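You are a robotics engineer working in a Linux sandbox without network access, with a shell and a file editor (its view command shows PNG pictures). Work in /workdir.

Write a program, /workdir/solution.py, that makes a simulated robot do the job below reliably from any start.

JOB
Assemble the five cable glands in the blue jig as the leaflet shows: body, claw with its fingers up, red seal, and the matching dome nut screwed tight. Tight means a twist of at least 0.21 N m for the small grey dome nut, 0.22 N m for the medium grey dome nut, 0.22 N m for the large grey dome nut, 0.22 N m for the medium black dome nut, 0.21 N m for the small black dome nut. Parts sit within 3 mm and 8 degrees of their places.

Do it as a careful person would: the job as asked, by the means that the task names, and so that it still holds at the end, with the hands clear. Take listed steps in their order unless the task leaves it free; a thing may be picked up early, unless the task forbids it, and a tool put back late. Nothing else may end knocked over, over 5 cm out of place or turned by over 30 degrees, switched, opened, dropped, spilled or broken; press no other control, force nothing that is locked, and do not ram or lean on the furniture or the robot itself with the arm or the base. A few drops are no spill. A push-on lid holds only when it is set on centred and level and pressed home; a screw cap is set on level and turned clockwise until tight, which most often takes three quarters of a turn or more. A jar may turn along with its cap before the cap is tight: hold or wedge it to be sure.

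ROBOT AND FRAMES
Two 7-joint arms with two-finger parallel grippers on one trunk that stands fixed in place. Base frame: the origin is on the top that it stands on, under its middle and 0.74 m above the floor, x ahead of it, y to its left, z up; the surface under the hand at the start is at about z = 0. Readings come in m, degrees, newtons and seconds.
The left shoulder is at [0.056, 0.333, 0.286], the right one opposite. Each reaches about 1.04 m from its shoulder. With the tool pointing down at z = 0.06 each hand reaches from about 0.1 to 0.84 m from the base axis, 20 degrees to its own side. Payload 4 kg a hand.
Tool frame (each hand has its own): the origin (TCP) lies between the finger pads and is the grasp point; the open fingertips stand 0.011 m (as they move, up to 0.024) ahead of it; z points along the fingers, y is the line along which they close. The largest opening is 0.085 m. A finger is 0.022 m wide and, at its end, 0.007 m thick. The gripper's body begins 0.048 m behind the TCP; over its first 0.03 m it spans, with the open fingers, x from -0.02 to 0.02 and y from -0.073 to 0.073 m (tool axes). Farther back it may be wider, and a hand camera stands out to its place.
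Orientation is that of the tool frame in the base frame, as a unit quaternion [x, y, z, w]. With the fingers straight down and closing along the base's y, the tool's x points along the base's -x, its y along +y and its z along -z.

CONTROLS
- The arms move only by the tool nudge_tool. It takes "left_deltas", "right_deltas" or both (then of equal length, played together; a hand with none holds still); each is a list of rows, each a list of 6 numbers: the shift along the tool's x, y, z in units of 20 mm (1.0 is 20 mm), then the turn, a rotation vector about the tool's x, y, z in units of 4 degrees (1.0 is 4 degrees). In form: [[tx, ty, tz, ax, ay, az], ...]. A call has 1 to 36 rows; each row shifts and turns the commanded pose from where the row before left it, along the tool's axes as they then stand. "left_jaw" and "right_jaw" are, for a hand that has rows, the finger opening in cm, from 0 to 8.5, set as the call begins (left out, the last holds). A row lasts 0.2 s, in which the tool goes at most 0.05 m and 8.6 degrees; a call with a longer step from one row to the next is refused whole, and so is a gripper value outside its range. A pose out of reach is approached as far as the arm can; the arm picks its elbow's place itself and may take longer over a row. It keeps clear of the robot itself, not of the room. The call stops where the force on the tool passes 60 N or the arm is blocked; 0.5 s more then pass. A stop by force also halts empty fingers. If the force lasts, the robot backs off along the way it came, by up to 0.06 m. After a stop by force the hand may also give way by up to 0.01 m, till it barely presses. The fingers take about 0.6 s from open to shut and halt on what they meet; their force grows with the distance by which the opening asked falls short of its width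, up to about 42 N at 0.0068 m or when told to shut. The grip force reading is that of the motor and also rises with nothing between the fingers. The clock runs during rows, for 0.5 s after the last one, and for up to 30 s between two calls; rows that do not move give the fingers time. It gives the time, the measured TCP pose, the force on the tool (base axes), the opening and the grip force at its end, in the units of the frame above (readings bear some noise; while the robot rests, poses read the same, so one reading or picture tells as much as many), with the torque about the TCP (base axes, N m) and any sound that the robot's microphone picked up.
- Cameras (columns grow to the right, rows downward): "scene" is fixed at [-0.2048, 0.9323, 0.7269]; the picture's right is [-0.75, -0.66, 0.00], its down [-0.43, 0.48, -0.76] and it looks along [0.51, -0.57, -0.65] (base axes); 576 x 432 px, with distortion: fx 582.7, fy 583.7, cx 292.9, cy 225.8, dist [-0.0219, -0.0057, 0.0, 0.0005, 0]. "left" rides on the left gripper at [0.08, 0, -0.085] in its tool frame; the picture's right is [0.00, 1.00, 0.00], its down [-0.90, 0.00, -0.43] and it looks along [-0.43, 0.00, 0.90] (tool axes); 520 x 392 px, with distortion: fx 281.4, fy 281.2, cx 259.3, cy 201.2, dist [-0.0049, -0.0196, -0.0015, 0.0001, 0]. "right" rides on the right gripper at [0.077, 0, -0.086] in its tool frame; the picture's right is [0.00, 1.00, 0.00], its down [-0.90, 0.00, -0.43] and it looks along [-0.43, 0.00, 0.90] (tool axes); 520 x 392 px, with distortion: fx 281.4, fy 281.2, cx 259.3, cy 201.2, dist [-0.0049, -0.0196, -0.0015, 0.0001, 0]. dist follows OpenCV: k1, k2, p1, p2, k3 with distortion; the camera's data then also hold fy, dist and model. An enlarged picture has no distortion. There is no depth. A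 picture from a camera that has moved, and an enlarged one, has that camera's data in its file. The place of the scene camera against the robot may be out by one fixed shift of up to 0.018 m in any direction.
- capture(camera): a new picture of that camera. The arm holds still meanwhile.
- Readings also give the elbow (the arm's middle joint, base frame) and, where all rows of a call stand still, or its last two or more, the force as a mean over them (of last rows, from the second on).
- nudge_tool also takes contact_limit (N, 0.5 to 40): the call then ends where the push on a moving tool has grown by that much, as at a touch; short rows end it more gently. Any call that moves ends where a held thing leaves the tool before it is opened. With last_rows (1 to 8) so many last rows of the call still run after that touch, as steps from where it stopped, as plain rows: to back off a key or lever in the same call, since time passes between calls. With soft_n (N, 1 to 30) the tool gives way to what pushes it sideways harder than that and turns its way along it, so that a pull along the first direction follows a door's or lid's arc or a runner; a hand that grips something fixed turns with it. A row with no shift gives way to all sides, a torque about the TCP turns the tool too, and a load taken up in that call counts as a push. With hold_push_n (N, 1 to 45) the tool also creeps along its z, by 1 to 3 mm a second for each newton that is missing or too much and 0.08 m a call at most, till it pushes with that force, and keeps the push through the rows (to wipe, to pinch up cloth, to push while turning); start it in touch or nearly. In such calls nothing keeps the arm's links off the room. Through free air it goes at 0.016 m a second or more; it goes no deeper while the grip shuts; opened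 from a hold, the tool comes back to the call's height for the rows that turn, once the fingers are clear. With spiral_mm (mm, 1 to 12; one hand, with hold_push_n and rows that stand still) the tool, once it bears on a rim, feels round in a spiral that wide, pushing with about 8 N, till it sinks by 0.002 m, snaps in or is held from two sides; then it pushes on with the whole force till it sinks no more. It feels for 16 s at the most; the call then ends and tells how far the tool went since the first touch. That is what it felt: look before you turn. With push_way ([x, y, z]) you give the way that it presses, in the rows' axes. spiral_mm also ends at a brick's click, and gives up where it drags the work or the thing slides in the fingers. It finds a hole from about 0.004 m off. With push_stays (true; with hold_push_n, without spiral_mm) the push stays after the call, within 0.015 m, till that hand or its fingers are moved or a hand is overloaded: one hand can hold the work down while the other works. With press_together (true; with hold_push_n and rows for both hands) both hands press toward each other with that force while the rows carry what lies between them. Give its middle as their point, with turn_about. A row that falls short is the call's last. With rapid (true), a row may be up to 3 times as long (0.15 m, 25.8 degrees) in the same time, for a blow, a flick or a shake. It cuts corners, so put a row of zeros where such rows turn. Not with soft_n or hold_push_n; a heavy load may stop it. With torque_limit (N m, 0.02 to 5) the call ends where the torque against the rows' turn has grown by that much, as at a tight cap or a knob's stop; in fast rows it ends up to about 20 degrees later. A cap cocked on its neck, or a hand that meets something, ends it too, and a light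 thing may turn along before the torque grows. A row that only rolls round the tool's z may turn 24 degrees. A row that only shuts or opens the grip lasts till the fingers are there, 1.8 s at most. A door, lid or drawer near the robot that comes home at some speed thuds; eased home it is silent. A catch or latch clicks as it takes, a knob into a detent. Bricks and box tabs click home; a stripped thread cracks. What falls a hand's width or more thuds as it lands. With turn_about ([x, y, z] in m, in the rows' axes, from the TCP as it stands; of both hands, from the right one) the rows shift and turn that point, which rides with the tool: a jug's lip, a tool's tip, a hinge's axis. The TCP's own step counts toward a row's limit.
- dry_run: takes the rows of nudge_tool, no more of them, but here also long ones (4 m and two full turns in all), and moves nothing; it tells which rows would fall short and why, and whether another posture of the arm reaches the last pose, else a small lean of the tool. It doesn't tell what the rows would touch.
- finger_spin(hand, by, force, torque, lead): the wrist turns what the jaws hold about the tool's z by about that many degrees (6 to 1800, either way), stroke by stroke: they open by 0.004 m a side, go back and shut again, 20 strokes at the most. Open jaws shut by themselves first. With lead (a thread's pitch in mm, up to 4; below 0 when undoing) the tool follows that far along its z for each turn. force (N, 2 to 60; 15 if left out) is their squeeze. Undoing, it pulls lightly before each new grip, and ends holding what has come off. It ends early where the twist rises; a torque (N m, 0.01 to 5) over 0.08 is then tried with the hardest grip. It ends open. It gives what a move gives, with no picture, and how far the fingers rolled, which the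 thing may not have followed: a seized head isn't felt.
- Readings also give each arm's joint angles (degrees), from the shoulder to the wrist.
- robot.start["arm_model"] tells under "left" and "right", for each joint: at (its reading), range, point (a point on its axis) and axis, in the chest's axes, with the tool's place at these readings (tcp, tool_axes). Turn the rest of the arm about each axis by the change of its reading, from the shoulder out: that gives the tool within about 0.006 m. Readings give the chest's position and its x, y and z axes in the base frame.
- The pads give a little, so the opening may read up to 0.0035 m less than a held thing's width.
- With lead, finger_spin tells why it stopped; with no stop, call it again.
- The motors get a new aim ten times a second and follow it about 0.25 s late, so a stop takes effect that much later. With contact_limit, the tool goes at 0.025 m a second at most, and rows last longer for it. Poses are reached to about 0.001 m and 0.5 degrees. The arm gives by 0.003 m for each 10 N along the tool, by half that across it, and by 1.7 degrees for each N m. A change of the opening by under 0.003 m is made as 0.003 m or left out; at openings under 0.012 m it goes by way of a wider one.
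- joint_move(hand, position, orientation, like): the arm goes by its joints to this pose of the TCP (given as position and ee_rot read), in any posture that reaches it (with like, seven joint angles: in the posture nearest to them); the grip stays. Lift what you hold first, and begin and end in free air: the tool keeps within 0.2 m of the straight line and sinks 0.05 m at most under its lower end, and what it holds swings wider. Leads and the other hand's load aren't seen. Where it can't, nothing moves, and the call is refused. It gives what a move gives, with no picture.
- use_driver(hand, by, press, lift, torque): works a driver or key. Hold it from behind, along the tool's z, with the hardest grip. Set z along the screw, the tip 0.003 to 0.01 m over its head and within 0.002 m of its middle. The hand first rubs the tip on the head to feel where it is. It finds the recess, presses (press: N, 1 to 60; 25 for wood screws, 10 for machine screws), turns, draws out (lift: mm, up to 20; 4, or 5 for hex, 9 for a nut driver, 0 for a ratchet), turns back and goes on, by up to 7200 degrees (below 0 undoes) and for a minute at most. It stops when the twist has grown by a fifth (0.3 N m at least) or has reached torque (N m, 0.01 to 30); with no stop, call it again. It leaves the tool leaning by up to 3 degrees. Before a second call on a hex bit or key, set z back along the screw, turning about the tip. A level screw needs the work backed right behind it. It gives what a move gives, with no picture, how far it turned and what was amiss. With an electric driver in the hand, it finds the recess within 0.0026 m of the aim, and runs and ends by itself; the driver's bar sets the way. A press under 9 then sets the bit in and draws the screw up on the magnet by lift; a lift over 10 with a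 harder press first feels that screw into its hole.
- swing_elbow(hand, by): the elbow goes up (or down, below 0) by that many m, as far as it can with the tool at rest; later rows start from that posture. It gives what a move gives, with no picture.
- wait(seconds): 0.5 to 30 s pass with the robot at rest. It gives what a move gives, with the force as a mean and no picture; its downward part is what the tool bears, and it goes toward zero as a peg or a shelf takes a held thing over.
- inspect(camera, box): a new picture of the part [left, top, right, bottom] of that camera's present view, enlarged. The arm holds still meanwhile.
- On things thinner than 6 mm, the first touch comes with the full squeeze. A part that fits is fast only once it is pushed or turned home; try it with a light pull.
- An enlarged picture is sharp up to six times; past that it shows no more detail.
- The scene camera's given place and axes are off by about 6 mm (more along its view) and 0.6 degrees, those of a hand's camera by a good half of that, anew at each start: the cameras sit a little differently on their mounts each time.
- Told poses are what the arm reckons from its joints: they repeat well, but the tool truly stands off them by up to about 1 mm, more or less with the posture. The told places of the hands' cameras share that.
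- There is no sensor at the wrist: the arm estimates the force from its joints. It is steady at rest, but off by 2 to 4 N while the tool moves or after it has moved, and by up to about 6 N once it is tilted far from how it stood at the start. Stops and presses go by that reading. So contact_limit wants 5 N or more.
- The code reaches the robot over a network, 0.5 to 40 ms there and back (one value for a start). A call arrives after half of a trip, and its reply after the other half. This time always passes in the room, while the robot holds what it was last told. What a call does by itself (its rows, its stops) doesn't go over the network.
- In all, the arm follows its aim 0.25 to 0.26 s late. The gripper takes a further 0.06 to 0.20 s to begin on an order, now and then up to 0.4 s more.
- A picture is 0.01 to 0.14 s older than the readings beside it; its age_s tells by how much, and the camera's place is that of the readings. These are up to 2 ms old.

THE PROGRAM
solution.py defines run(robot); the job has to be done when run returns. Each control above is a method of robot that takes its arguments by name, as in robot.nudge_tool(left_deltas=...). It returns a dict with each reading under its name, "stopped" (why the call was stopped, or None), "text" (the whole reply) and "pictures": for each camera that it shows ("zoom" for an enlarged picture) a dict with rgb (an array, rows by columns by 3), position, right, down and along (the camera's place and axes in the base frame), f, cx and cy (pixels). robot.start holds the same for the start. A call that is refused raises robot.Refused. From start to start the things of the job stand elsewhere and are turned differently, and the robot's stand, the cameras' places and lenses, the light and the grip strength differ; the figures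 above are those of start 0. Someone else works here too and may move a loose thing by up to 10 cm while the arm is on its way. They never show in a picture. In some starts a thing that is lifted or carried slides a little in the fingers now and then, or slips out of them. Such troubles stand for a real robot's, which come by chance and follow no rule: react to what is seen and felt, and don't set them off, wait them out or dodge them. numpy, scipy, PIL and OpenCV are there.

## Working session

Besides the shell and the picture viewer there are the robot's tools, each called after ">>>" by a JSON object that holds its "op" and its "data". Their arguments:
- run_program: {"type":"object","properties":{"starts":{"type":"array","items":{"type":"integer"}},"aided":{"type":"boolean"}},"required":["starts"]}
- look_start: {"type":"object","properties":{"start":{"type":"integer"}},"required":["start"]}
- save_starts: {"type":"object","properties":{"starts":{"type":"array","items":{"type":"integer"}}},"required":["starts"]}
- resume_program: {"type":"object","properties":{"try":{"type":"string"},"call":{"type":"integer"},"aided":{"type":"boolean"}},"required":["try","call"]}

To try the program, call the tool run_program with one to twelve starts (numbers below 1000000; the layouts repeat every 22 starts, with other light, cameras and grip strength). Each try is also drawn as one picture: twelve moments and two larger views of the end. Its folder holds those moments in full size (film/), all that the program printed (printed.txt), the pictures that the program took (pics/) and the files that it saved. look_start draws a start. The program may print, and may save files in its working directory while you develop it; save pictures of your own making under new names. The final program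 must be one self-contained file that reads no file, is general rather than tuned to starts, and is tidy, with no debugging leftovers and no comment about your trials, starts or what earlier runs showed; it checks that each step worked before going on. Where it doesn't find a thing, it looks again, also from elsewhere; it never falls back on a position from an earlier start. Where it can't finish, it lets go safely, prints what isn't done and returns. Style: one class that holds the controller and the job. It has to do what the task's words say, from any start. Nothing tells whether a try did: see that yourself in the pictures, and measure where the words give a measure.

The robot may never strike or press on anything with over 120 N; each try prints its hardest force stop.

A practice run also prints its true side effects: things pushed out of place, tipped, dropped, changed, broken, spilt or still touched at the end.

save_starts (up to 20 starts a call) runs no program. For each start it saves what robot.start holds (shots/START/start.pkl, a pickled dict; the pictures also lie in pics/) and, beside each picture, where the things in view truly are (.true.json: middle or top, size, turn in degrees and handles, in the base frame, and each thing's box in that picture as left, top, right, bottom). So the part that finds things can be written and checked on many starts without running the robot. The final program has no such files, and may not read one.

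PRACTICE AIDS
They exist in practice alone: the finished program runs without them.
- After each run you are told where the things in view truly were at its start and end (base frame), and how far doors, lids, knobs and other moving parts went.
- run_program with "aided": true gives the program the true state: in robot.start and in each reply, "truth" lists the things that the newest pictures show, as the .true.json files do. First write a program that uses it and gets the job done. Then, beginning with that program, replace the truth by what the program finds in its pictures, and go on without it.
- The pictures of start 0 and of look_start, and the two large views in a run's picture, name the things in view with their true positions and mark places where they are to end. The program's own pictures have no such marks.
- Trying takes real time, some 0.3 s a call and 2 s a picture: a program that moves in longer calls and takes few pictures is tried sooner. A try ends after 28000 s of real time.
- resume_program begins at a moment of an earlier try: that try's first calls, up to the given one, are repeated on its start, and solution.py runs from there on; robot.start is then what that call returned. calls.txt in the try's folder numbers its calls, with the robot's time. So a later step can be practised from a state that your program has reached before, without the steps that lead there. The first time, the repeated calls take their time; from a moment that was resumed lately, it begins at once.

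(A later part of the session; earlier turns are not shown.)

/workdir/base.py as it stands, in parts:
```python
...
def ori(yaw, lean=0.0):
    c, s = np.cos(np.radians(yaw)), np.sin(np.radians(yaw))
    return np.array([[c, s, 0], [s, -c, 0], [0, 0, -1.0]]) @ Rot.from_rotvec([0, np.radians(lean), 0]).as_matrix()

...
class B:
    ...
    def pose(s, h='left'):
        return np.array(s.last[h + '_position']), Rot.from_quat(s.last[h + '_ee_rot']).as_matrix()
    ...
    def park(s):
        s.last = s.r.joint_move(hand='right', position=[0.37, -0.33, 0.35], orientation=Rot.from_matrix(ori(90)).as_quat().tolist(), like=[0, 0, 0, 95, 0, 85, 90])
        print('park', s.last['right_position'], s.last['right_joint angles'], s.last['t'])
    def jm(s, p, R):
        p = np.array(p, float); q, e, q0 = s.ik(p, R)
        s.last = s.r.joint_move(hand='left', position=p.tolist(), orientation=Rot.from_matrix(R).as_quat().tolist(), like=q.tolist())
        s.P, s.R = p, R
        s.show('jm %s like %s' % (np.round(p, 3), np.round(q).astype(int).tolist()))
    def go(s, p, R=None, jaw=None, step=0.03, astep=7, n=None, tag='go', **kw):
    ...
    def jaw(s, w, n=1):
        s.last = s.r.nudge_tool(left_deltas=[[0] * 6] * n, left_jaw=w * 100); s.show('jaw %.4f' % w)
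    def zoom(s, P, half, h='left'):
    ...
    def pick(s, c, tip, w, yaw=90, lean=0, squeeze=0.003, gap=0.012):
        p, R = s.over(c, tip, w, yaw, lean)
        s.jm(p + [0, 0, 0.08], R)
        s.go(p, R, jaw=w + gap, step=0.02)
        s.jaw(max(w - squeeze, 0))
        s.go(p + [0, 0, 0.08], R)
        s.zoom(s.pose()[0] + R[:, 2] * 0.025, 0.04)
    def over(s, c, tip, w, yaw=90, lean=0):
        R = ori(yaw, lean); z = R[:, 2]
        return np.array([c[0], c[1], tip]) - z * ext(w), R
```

```bash
cd /workdir; cat > exp.py <<'EOF'
def run(robot):
    b = B(robot); b.show = lambda tag='': None
    b.park()
    K = np.array([0.2918, 0.237])
    def T(name):
        b.zoom([*K, 0.035], 0.03)
        t=[t for t in b.truth if name in t['name'] and np.hypot(*(np.array(t['centre'][:2])-K))<0.05]
        return [(q['centre'],q['tilt'],q['foot_top_z']) for q in t]
    b.jm([0.3, 0.3, 0.2], ori(30))
    b.pick((0.356, 0.16), 0.018, 0.026, yaw=173-90-60)
    p, R = b.over(K, 0.045, 0.026, yaw=0); b.jm(p + [0, 0, 0.05], R); b.go(p, R)
    b.go(p - [0, 0, 0.028], R, contact_limit=8, step=0.004); print('body', b.pose()[0], b.last['left_grip_width'])
    b.jaw(0.038); b.go(p + [0, 0, 0.06], R); print(T('small black gland'))
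    for name, xy, tip, seat, sq in (('small claw',(0.473, 0.585),0.0115,0.026,0.004),('small seal',(0.399,0.256),0.0105,0.032,0.006)):
        b.pick(xy, tip, 0.02, yaw=0 if 'seal' in name else 60, squeeze=sq); print(name, b.last['left_grip_width'], b.last['left_gripper_force'])
        p, R = b.over(K, seat+tip, 0.02, yaw=0); b.jm(p + [0, 0, 0.04], R)
        for off in ((0,0),(1,0),(-1,0),(0,1),(0,-1),(1.5,0),(-1.5,0),(0,1.5),(0,-1.5),(2,0),(-2,0),(0,2),(0,-2)):
            o = np.r_[off,0]/1000
            b.go(p + o + [0,0,0.018], R)
            b.go(p + o + [0,0,0.001], R, contact_limit=8, step=0.004)
            e = np.round((b.pose()[0]-p)*1000,1); F=b.last['left_contact_force']; st=b.last['stopped']
            t1=T(name)
            b.jaw(0.032)
            t2=T(name)
            print(name, off, e, F, bool(st), t1, t2)
            b.go(p, R); b.jaw(0.02-sq); 
        b.jaw(0.032); b.go(p+[0,0,0.06],R)
EOF
cat base.py exp.py > solution.py
```

```text
(no output)
```

>>> {"op": "run_program", "data": {"starts": [0], "aided": true}}

```text
start 0: the program ran to its end; ended at 190 s after 211 calls; force stops 0; side effects: none; picture: runs/014_start0/film.png
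truly, at the start (base frame, m): small grey gland body middle [0.185, 0.403, 0.015], turned 48.0 degrees; small claw middle [0.1, 0.531, 0.009], turned -14.0 degrees; medium grey gland body middle [0.169, 0.605, 0.015], turned -150.0 degrees; medium claw middle [0.456, 0.448, 0.009], turned 67.0 degrees; large grey gland body middle [0.386, 0.438, 0.015], turned -180.0 degrees; large claw middle [0.376, 0.592, 0.009], turned 58.0 degrees; large seal middle [0.175, 0.47, 0.008], turned -10.0 degrees; medium black gland body middle [0.08, 0.443, 0.015], turned -177.0 degrees; medium claw middle [0.391, 0.68, 0.009], turned -180.0 degrees; medium seal middle [0.29, 0.676, 0.008], turned 175.0 degrees; small black gland body middle [0.356, 0.16, 0.015], turned 173.0 degrees; small claw middle [0.473, 0.585, 0.009], turned 82.0 degrees; small seal middle [0.399, 0.256, 0.008], turned 162.0 degrees; small grey dome nut middle [0.423, 0.501, 0.012], turned -88.0 degrees; medium grey dome nut middle [0.458, 0.252, 0.012], turned -168.0 degrees; large grey dome nut middle [0.437, 0.332, 0.012], turned -177.0 degrees
truly, at the end (base frame, m): small grey gland body middle [0.185, 0.403, 0.015], turned 48.0 degrees; small claw middle [0.1, 0.531, 0.009], turned -14.0 degrees; medium grey gland body middle [0.169, 0.605, 0.015], turned -150.0 degrees; medium claw middle [0.456, 0.448, 0.009], turned 67.0 degrees; large grey gland body middle [0.386, 0.438, 0.015], turned -180.0 degrees; large claw middle [0.376, 0.592, 0.009], turned 58.0 degrees; large seal middle [0.175, 0.47, 0.008], turned -10.0 degrees; medium black gland body middle [0.08, 0.443, 0.015], turned -177.0 degrees; medium claw middle [0.391, 0.68, 0.009], turned -180.0 degrees; medium seal middle [0.29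, 0.676, 0.008], turned 175.0 degrees; small black gland body middle [0.292, 0.241, 0.021], turned 150.0 degrees; small claw middle [0.292, 0.241, 0.035], turned 30.0 degrees; small seal middle [0.209, 0.347, 0.008], turned 86.0 degrees; small grey dome nut middle [0.423, 0.501, 0.012], turned -88.0 degrees; medium grey dome nut middle [0.458, 0.252, 0.012], turned -168.0 degrees; large grey dome nut middle [0.437, 0.332, 0.012], turned -177.0 degrees
 [0.034, 0.057])] [([0.292, 0.24, 0.042], 116, [0.027, 0.057])]
small claw (0, -1) [ 0.2 -1.1  0.7] [-0.7, -0.1, -0.1] False [([0.291, 0.236, 0.05], 89, [0.036, 0.063])] [([0.292, 0.24, 0.042], 119, [0.026, 0.058])]
small claw (1.5, 0) [ 1.7 -0.4  0.5] [-0.4, -0.4, 1.3] False [([0.293, 0.237, 0.051], 90, [0.037, 0.064])] [([0.292, 0.24, 0.041], 123, [0.025, 0.057])]
small claw (-1.5, 0) [-1.2 -0.6  2.6] [-1.4, -1.2, 1.2] True [([0.29, 0.237, 0.046], 90, [0.032, 0.059])] [([0.292, 0.24, 0.042], 116, [0.026, 0.058])]
small claw (0, 1.5) [0.4 1.6 1. ] [-0.6, -1.1, 0.4] False [([0.291, 0.239, 0.051], 91, [0.037, 0.065])] [([0.292, 0.239, 0.041], 122, [0.025, 0.058])]
small claw (0, -1.5) [-0.4 -1.5  0.7] [-0.7, -0.1, -0.3] False [([0.29, 0.236, 0.053], 89, [0.04, 0.067])] [([0.291, 0.239, 0.042], 117, [0.027, 0.058])]
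small claw (2, 0) [2.3 0.  1.2] [0.2, -0.8, 0.7] False [([0.294, 0.237, 0.051], 89, [0.037, 0.065])] [([0.292, 0.239, 0.041], 125, [0.025, 0.057])]
small claw (-2, 0) [-2.   0.1  0.9] [-0.6, -0.3, 3.3] False [([0.289, 0.237, 0.046], 91, [0.033, 0.059])] [([0.292, 0.24, 0.041], 126, [0.025, 0.058])]
small claw (0, 2) [-0.4  2.2  1.1] [0.3, -1.7, 1.9] False [([0.289, 0.24, 0.046], 89, [0.033, 0.06])] [([0.292, 0.24, 0.041], 125, [0.025, 0.057])]
small claw (0, -2) [ 0.2 -2.1  2.2] [-1.1, -1.2, 0.9] True [([0.291, 0.235, 0.046], 89, [0.032, 0.059])] [([0.292, 0.239, 0.042], 117, [0.027, 0.058])]
small seal 0.0188 20.1
small seal (0, 0) [ 0.8 -0.9 20.4] [-0.4, -1.2, 0.9] True [([0.293, 0.236, 0.062], 2, [0.054, 0.07])] [([0.291, 0.248, 0.059], 70, [0.044, 0.074])]
small seal (1, 0) [ 1.2 -0.2  1. ] [0.9, -0.5, 1.0] False [([0.292, 0.24, 0.062], 87, [0.048, 0.076])] [([0.291, 0.245, 0.059], 94, [0.045, 0.074])]
small seal (-1, 0) [-0.3 -0.2  0.8] [-1.3, 0.6, 0.7] False [([0.287, 0.24, 0.063], 88, [0.049, 0.077])] []
small seal (0, 1) [0.2 0.9 1.7] [-0.8, -0.9, 2.4] True [] []
small seal (0, -1) [ 0.1 -0.6  1.6] [-0.5, -1.3, 3.9] False [] []
small seal (1.5, 0) [1.1 0.1 1.6] [-0.5, -0.9, 0.6] True [] []
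small seal (-1.5, 0) [-1.7  0.1  1.3] [-1.0, -1.5, 3.2] False [] []
small seal (0, 1.5) [-0.6  1.2  1.6] [-1.4, -0.5, 2.0] True [] []
small seal (0, -1.5) [-0.3 -1.4  1.7] [-2.3, -1.4, 0.9] False [] []
small seal (2, 0) [2.  0.5 3. ] [-0.9, -1.0, -0.4] True [] []
small seal (-2, 0) [-2.4  0.   1.5] [0.1, -0.3, 1.0] False [] []
small seal (0, 2) [-0.9  2.2  1.5] [-0.1, 0.6, 3.1] False [] []
small seal (0, -2) [-0.6 -2.2  1.5] [0.5, 0.1, 1.2] False [] []
```

```bash
cd /workdir; cat runs/014_start0/printed.txt | cut -c1-220 | head -20
```

```text
park [0.3695, -0.3302, 0.3501] [3.5, -0.4, 4.0, 99.0, -0.2, 81.3, 90.6] 3.0
body [0.2916 0.2369 0.0539] 0.0256
[([0.291, 0.24, 0.024], 18, [0.004, 0.044])]
small claw 0.0192 20.5
small claw (0, 0) [ 0.1  0.1 14.7] [-0.7, -0.3, 0.9] True [([0.292, 0.237, 0.05], 6, [0.04, 0.06])] [([0.292, 0.243, 0.041], 36, [0.026, 0.055])]
small claw (1, 0) [ 1.3 -0.2 11.4] [-0.1, -0.1, 0.2] True [([0.294, 0.238, 0.046], 87, [0.034, 0.058])] [([0.292, 0.239, 0.041], 126, [0.028, 0.055])]
small claw (-1, 0) [-0.7 -0.3  1.4] [-1.4, -1.4, 1.1] False [([0.289, 0.237, 0.055], 89, [0.045, 0.065])] [([0.292, 0.239, 0.041], 122, [0.026, 0.057])]
small claw (0, 1) [0.5 0.3 5.3] [-1.1, -0.8, 1.5] True [([0.292, 0.238, 0.045], 91, [0.034, 0.057])] [([0.292, 0.24, 0.042], 116, [0.027, 0.057])]
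small claw (0, -1) [ 0.2 -1.1  0.7] [-0.7, -0.1, -0.1] False [([0.291, 0.236, 0.05], 89, [0.036, 0.063])] [([0.292, 0.24, 0.042], 119, [0.026, 0.058])]
small claw (1.5, 0) [ 1.7 -0.4  0.5] [-0.4, -0.4, 1.3] False [([0.293, 0.237, 0.051], 90, [0.037, 0.064])] [([0.292, 0.24, 0.041], 123, [0.025, 0.057])]
small claw (-1.5, 0) [-1.2 -0.6  2.6] [-1.4, -1.2, 1.2] True [([0.29, 0.237, 0.046], 90, [0.032, 0.059])] [([0.292, 0.24, 0.042], 116, [0.026, 0.058])]
small claw (0, 1.5) [0.4 1.6 1. ] [-0.6, -1.1, 0.4] False [([0.291, 0.239, 0.051], 91, [0.037, 0.065])] [([0.292, 0.239, 0.041], 122, [0.025, 0.058])]
small claw (0, -1.5) [-0.4 -1.5  0.7] [-0.7, -0.1, -0.3] False [([0.29, 0.236, 0.053], 89, [0.04, 0.067])] [([0.291, 0.239, 0.042], 117, [0.027, 0.058])]
small claw (2, 0) [2.3 0.  1.2] [0.2, -0.8, 0.7] False [([0.294, 0.237, 0.051], 89, [0.037, 0.065])] [([0.292, 0.239, 0.041], 125, [0.025, 0.057])]
small claw (-2, 0) [-2.   0.1  0.9] [-0.6, -0.3, 3.3] False [([0.289, 0.237, 0.046], 91, [0.033, 0.059])] [([0.292, 0.24, 0.041], 126, [0.025, 0.058])]
small claw (0, 2) [-0.4  2.2  1.1] [0.3, -1.7, 1.9] False [([0.289, 0.24, 0.046], 89, [0.033, 0.06])] [([0.292, 0.24, 0.041], 125, [0.025, 0.057])]
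small claw (0, -2) [ 0.2 -2.1  2.2] [-1.1, -1.2, 0.9] True [([0.291, 0.235, 0.046], 89, [0.032, 0.059])] [([0.292, 0.239, 0.042], 117, [0.027, 0.058])]
small seal 0.0188 20.1
small seal (0, 0) [ 0.8 -0.9 20.4] [-0.4, -1.2, 0.9] True [([0.293, 0.236, 0.062], 2, [0.054, 0.07])] [([0.291, 0.248, 0.059], 70, [0.044, 0.074])]
small seal (1, 0) [ 1.2 -0.2  1. ] [0.9, -0.5, 1.0] False [([0.292, 0.24, 0.062], 87, [0.048, 0.076])] [([0.291, 0.245, 0.059], 94, [0.045, 0.074])]
```

```bash
cd /workdir; sed -i 's/0.2918, 0.237\]/0.2918, 0.241]/' exp.py; sed -i 's/for off in ((0,0),(1,0),(-1,0),(0,1),(0,-1),(1.5,0),(-1.5,0),(0,1.5),(0,-1.5),(2,0),(-2,0),(0,2),(0,-2)):/for off in ((0,0),(0,1),(0,-1),(1,0),(-1,0),(0,1.5),(0,-1.5),(1.5,0),(-1.5,0),(0,0)):/' exp.py; sed -i 's/print(name, off, e, F, bool(st), t1, t2)/print(off, e, F, int(bool(st)), t1, t2)/' exp.py; cat base.py exp.py > solution.py
```

```text
(no output)
```

>>> {"op": "run_program", "data": {"starts": [0], "aided": true}}

```text
start 0: the program ran to its end; ended at 148 s after 169 calls; force stops 0; side effects: none; picture: runs/015_start0/film.png
truly, at the start (base frame, m): small grey gland body middle [0.185, 0.403, 0.015], turned 48.0 degrees; small claw middle [0.1, 0.531, 0.009], turned -14.0 degrees; medium grey gland body middle [0.169, 0.605, 0.015], turned -150.0 degrees; medium claw middle [0.456, 0.448, 0.009], turned 67.0 degrees; large grey gland body middle [0.386, 0.438, 0.015], turned -180.0 degrees; large claw middle [0.376, 0.592, 0.009], turned 58.0 degrees; large seal middle [0.175, 0.47, 0.008], turned -10.0 degrees; medium black gland body middle [0.08, 0.443, 0.015], turned -177.0 degrees; medium claw middle [0.391, 0.68, 0.009], turned -180.0 degrees; medium seal middle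 [0.29, 0.676, 0.008], turned 175.0 degrees; small black gland body middle [0.356, 0.16, 0.015], turned 173.0 degrees; small claw middle [0.473, 0.585, 0.009], turned 82.0 degrees; small seal middle [0.399, 0.256, 0.008], turned 162.0 degrees; small grey dome nut middle [0.423, 0.501, 0.012], turned -88.0 degrees; medium grey dome nut middle [0.458, 0.252, 0.012], turned -168.0 degrees; large grey dome nut middle [0.437, 0.332, 0.012], turned -177.0 degrees
truly, at the end (base frame, m): small grey gland body middle [0.185, 0.403, 0.015], turned 48.0 degrees; small claw middle [0.1, 0.531, 0.009], turned -14.0 degrees; medium grey gland body middle [0.169, 0.605, 0.015], turned -150.0 degrees; medium claw middle [0.456, 0.448, 0.009], turned 67.0 degrees; large grey gland body middle [0.386, 0.438, 0.015], turned -180.0 degrees; large claw middle [0.376, 0.592, 0.009], turned 58.0 degrees; large seal middle [0.175, 0.47, 0.008], turned -10.0 degrees; medium black gland body middle [0.08, 0.443, 0.015], turned -177.0 degrees; medium claw middle [0.391, 0.68, 0.009], turned -180.0 degrees; medium seal middle [0.29, 0.676, 0.008], turned 175.0 degrees; small black gland body middle [0.292, 0.24, 0.025], turned 174.0 degrees; small claw middle [0.291, 0.251, 0.034], turned 16.0 degrees; small seal middle [0.338, 0.185, 0.008], turned -166.0 degrees; small grey dome nut middle [0.423, 0.501, 0.012], turned -88.0 degrees; medium grey dome nut middle [0.458, 0.252, 0.012], turned -168.0 degrees; large grey dome nut middle [0.437, 0.332, 0.012], turned -177.0 degrees
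park [0.3695, -0.3302, 0.3501] [3.5, -0.4, 4.0, 99.0, -0.2, 81.3, 90.6] 3.0
body [0.2919 0.2408 0.0484] 0.0256
[([0.292, 0.241, 0.021], 0, [0.006, 0.036])]
small claw 0.0192 20.6
(0, 0) [-0.5 -0.1  0.7] [-0.8, -0.3, 1.0] 0 [([0.292, 0.241, 0.036], 0, [0.027, 0.045])] [([0.292, 0.241, 0.035], 0, [0.026, 0.044])]
(0, 1) [0.  1.2 0.6] [-0.6, 0.6, 0.3] 0 [([0.292, 0.242, 0.036], 0, [0.027, 0.045])] [([0.292, 0.242, 0.035], 0, [0.026, 0.044])]
(0, -1) [ 0.5 -0.9  9.3] [-0.7, -1.2, -0.3] 1 [([0.292, 0.24, 0.045], 1, [0.036, 0.054])] [([0.292, 0.241, 0.035], 0, [0.026, 0.044])]
(1, 0) [1.3 0.2 1.2] [-1.0, -0.9, 0.4] 0 [([0.293, 0.241, 0.036], 1, [0.027, 0.045])] [([0.293, 0.241, 0.035], 0, [0.026, 0.044])]
(-1, 0) [-1.2  0.1  1.3] [-1.3, -0.4, -0.1] 0 [([0.292, 0.241, 0.036], 0, [0.027, 0.045])] [([0.292, 0.241, 0.035], 0, [0.026, 0.044])]
(0, 1.5) [0.7 1.9 9.7] [0.0, -1.0, -1.1] 1 [([0.292, 0.243, 0.045], 4, [0.036, 0.055])] [([0.292, 0.239, 0.04], 26, [0.027, 0.054])]
(0, -1.5) [ 0.2 -0.9 13. ] [-1.6, -0.5, 0.6] 1 [([0.292, 0.24, 0.053], 4, [0.043, 0.063])] [([0.291, 0.254, 0.032], 54, [0.017, 0.046])]
(1.5, 0) [1.6 0.2 9.7] [-0.2, -0.6, 0.4] 1 [([0.292, 0.25, 0.035], 45, [0.02, 0.049])] [([0.292, 0.25, 0.035], 45, [0.02, 0.05])]
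(-1.5, 0) [-1.3  0.2  9.9] [-0.6, 1.1, 0.0] 1 [([0.292, 0.251, 0.034], 46, [0.02, 0.049])] [([0.292, 0.251, 0.034], 46, [0.02, 0.049])]
(0, 0) [0.2 0.9 9.2] [0.2, -0.6, 0.9] 1 [([0.292, 0.251, 0.034], 47, [0.019, 0.049])] [([0.292, 0.251, 0.034], 47, [0.019, 0.049])]
small seal 0.0188 19.5
(0, 0) [ 0.3  0.  11. ] [-0.2, -1.2, -0.1] 1 [([0.292, 0.241, 0.052], 2, [0.044, 0.061])] [([0.294, 0.231, 0.047], 71, [0.032, 0.063])]
(0, 1) [0.8 2.1 4.4] [0.2, 0.3, 0.6] 1 [] []
(0, -1) [ 0.  -0.5  4.8] [0.4, -1.5, 0.6] 1 [] []
(1, 0) [1.2 0.  1.3] [0.6, -2.3, 0.6] 0 [] []
(-1, 0) [-0.8  1.2  3.5] [0.0, -2.3, 1.5] 1 [] []
(0, 1.5) [0.3 2.3 4. ] [0.4, -0.2, 2.3] 1 [] []
(0, -1.5) [ 0.  -0.7  4.9] [-0.6, 0.1, 1.7] 1 [] []
(1.5, 0) [1.  0.5 0.4] [-0.3, -0.1, 1.6] 0 [] []
(-1.5, 0) [-1.7  0.3 -0.2] [-0.1, -0.7, 1.4] 0 [] []
(0, 0) [0.6 0.2 4.8] [0.1, -1.0, 0.4] 1 [] []
```

```bash
cd /workdir; cat runs/015_start0/printed.txt | cut -c1-220 | head -13
```

```text
park [0.3695, -0.3302, 0.3501] [3.5, -0.4, 4.0, 99.0, -0.2, 81.3, 90.6] 3.0
body [0.2919 0.2408 0.0484] 0.0256
[([0.292, 0.241, 0.021], 0, [0.006, 0.036])]
small claw 0.0192 20.6
(0, 0) [-0.5 -0.1  0.7] [-0.8, -0.3, 1.0] 0 [([0.292, 0.241, 0.036], 0, [0.027, 0.045])] [([0.292, 0.241, 0.035], 0, [0.026, 0.044])]
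(0, 1) [0.  1.2 0.6] [-0.6, 0.6, 0.3] 0 [([0.292, 0.242, 0.036], 0, [0.027, 0.045])] [([0.292, 0.242, 0.035], 0, [0.026, 0.044])]
(0, -1) [ 0.5 -0.9  9.3] [-0.7, -1.2, -0.3] 1 [([0.292, 0.24, 0.045], 1, [0.036, 0.054])] [([0.292, 0.241, 0.035], 0, [0.026, 0.044])]
(1, 0) [1.3 0.2 1.2] [-1.0, -0.9, 0.4] 0 [([0.293, 0.241, 0.036], 1, [0.027, 0.045])] [([0.293, 0.241, 0.035], 0, [0.026, 0.044])]
(-1, 0) [-1.2  0.1  1.3] [-1.3, -0.4, -0.1] 0 [([0.292, 0.241, 0.036], 0, [0.027, 0.045])] [([0.292, 0.241, 0.035], 0, [0.026, 0.044])]
(0, 1.5) [0.7 1.9 9.7] [0.0, -1.0, -1.1] 1 [([0.292, 0.243, 0.045], 4, [0.036, 0.055])] [([0.292, 0.239, 0.04], 26, [0.027, 0.054])]
(0, -1.5) [ 0.2 -0.9 13. ] [-1.6, -0.5, 0.6] 1 [([0.292, 0.24, 0.053], 4, [0.043, 0.063])] [([0.291, 0.254, 0.032], 54, [0.017, 0.046])]
(1.5, 0) [1.6 0.2 9.7] [-0.2, -0.6, 0.4] 1 [([0.292, 0.25, 0.035], 45, [0.02, 0.049])] [([0.292, 0.25, 0.035], 45, [0.02, 0.05])]
(-1.5, 0) [-1.3  0.2  9.9] [-0.6, 1.1, 0.0] 1 [([0.292, 0.251, 0.034], 46, [0.02, 0.049])] [([0.292, 0.251, 0.034], 46, [0.02, 0.049])]
```

```bash
cd /workdir; ls runs/015_start0/pics | head; cat > exp.py <<'EOF'
def run(robot):
    b = B(robot); b.show = lambda tag='': None
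    b.park()
    CAM = np.array([0.08, 0, -0.085]); AL = np.array([-0.43, 0, 0.903])
    def view(c, h, lean=10):
        yaw = np.degrees(np.arctan2(c[1]-0.33, c[0]-0.06)); R = ori(yaw, lean); a = R @ AL
        cam = np.array([c[0], c[1], 0]) + a * h / a[2]
        b.jm(cam - R @ CAM, R)
    b.jm([0.30,0.40,0.40], ori(0,15))
    p = robot.capture(camera='left')['pictures']['left']
    im = p['rgb'].astype(float)+8
    m = (im[...,2] > 1.9*im[...,0]) & (im[...,2] > 1.25*im[...,1])
    n, lab, st, cen = cv2.connectedComponentsWithStats(cv2.morphologyEx(m.astype('u1'), cv2.MORPH_CLOSE, np.ones((3,3))))
    k = 1+np.argmax(st[1:,4]); v,u = np.nonzero(lab==k)
    d = ((u-p['cx'])/p['f'])[:,None]*np.array(p['right']) + ((v-p['cy'])/p['f'])[:,None]*np.array(p['down']) + np.array(p['along'])
    P = np.array(p['position']) + d*((0.008-p['position'][2])/d[:,2:])
    J = (P.min(0)+P.max(0))/2
    out=[]
    for i,(dx,dy) in enumerate([(-0.21,0.21),(0,0.21),(0.19,0.21),(0.19,-0.02),(0,-0.02),(-0.21,-0.02),(-0.21,-0.26),(0,-0.26),(0.19,-0.26)]):
        c = J[:2]+[dx,dy]; r = c-[0.06,0.33]
        if np.hypot(*r)<0.12: c = np.array([0.06,0.33])+r/np.hypot(*r)*0.12
        try: view(c, 0.40)
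        except robot.Refused as e: print('refused', c, e); continue
        robot.capture(camera='left')
        robot.inspect(camera='left', box=[130,90,390,286])
        out.append(round(b.last['t']))
    print(np.round(J,3), out)
    log=[]
    p0=np.array([0.35,0.45,0.2]); R=ori(0); b.jm(p0,R)
    for i in range(6):
        tgt = p0+[0,0,0.03*(-1)**i]
        b.go(tgt); e1=(b.pose()[0]-tgt)*1000
        b.go(tgt-e1*[1,1,0]/1000); e2=(b.pose()[0]-tgt)*1000
        b.go(b.P-[0,0,0.004]); e3=(b.pose()[0]-tgt)*1000
        log.append(np.r_[e1[:2],e2[:2],e3[:2]])
    print('rms', np.round(np.sqrt((np.array(log)**2).mean(0)),2))
EOF
cat base.py exp.py > solution.py
```

```text
000_left.json
000_left.png
000_right.json
000_right.png
000_scene.json
000_scene.png
009_zoom.json
009_zoom.png
016_zoom.json
016_zoom.png
```

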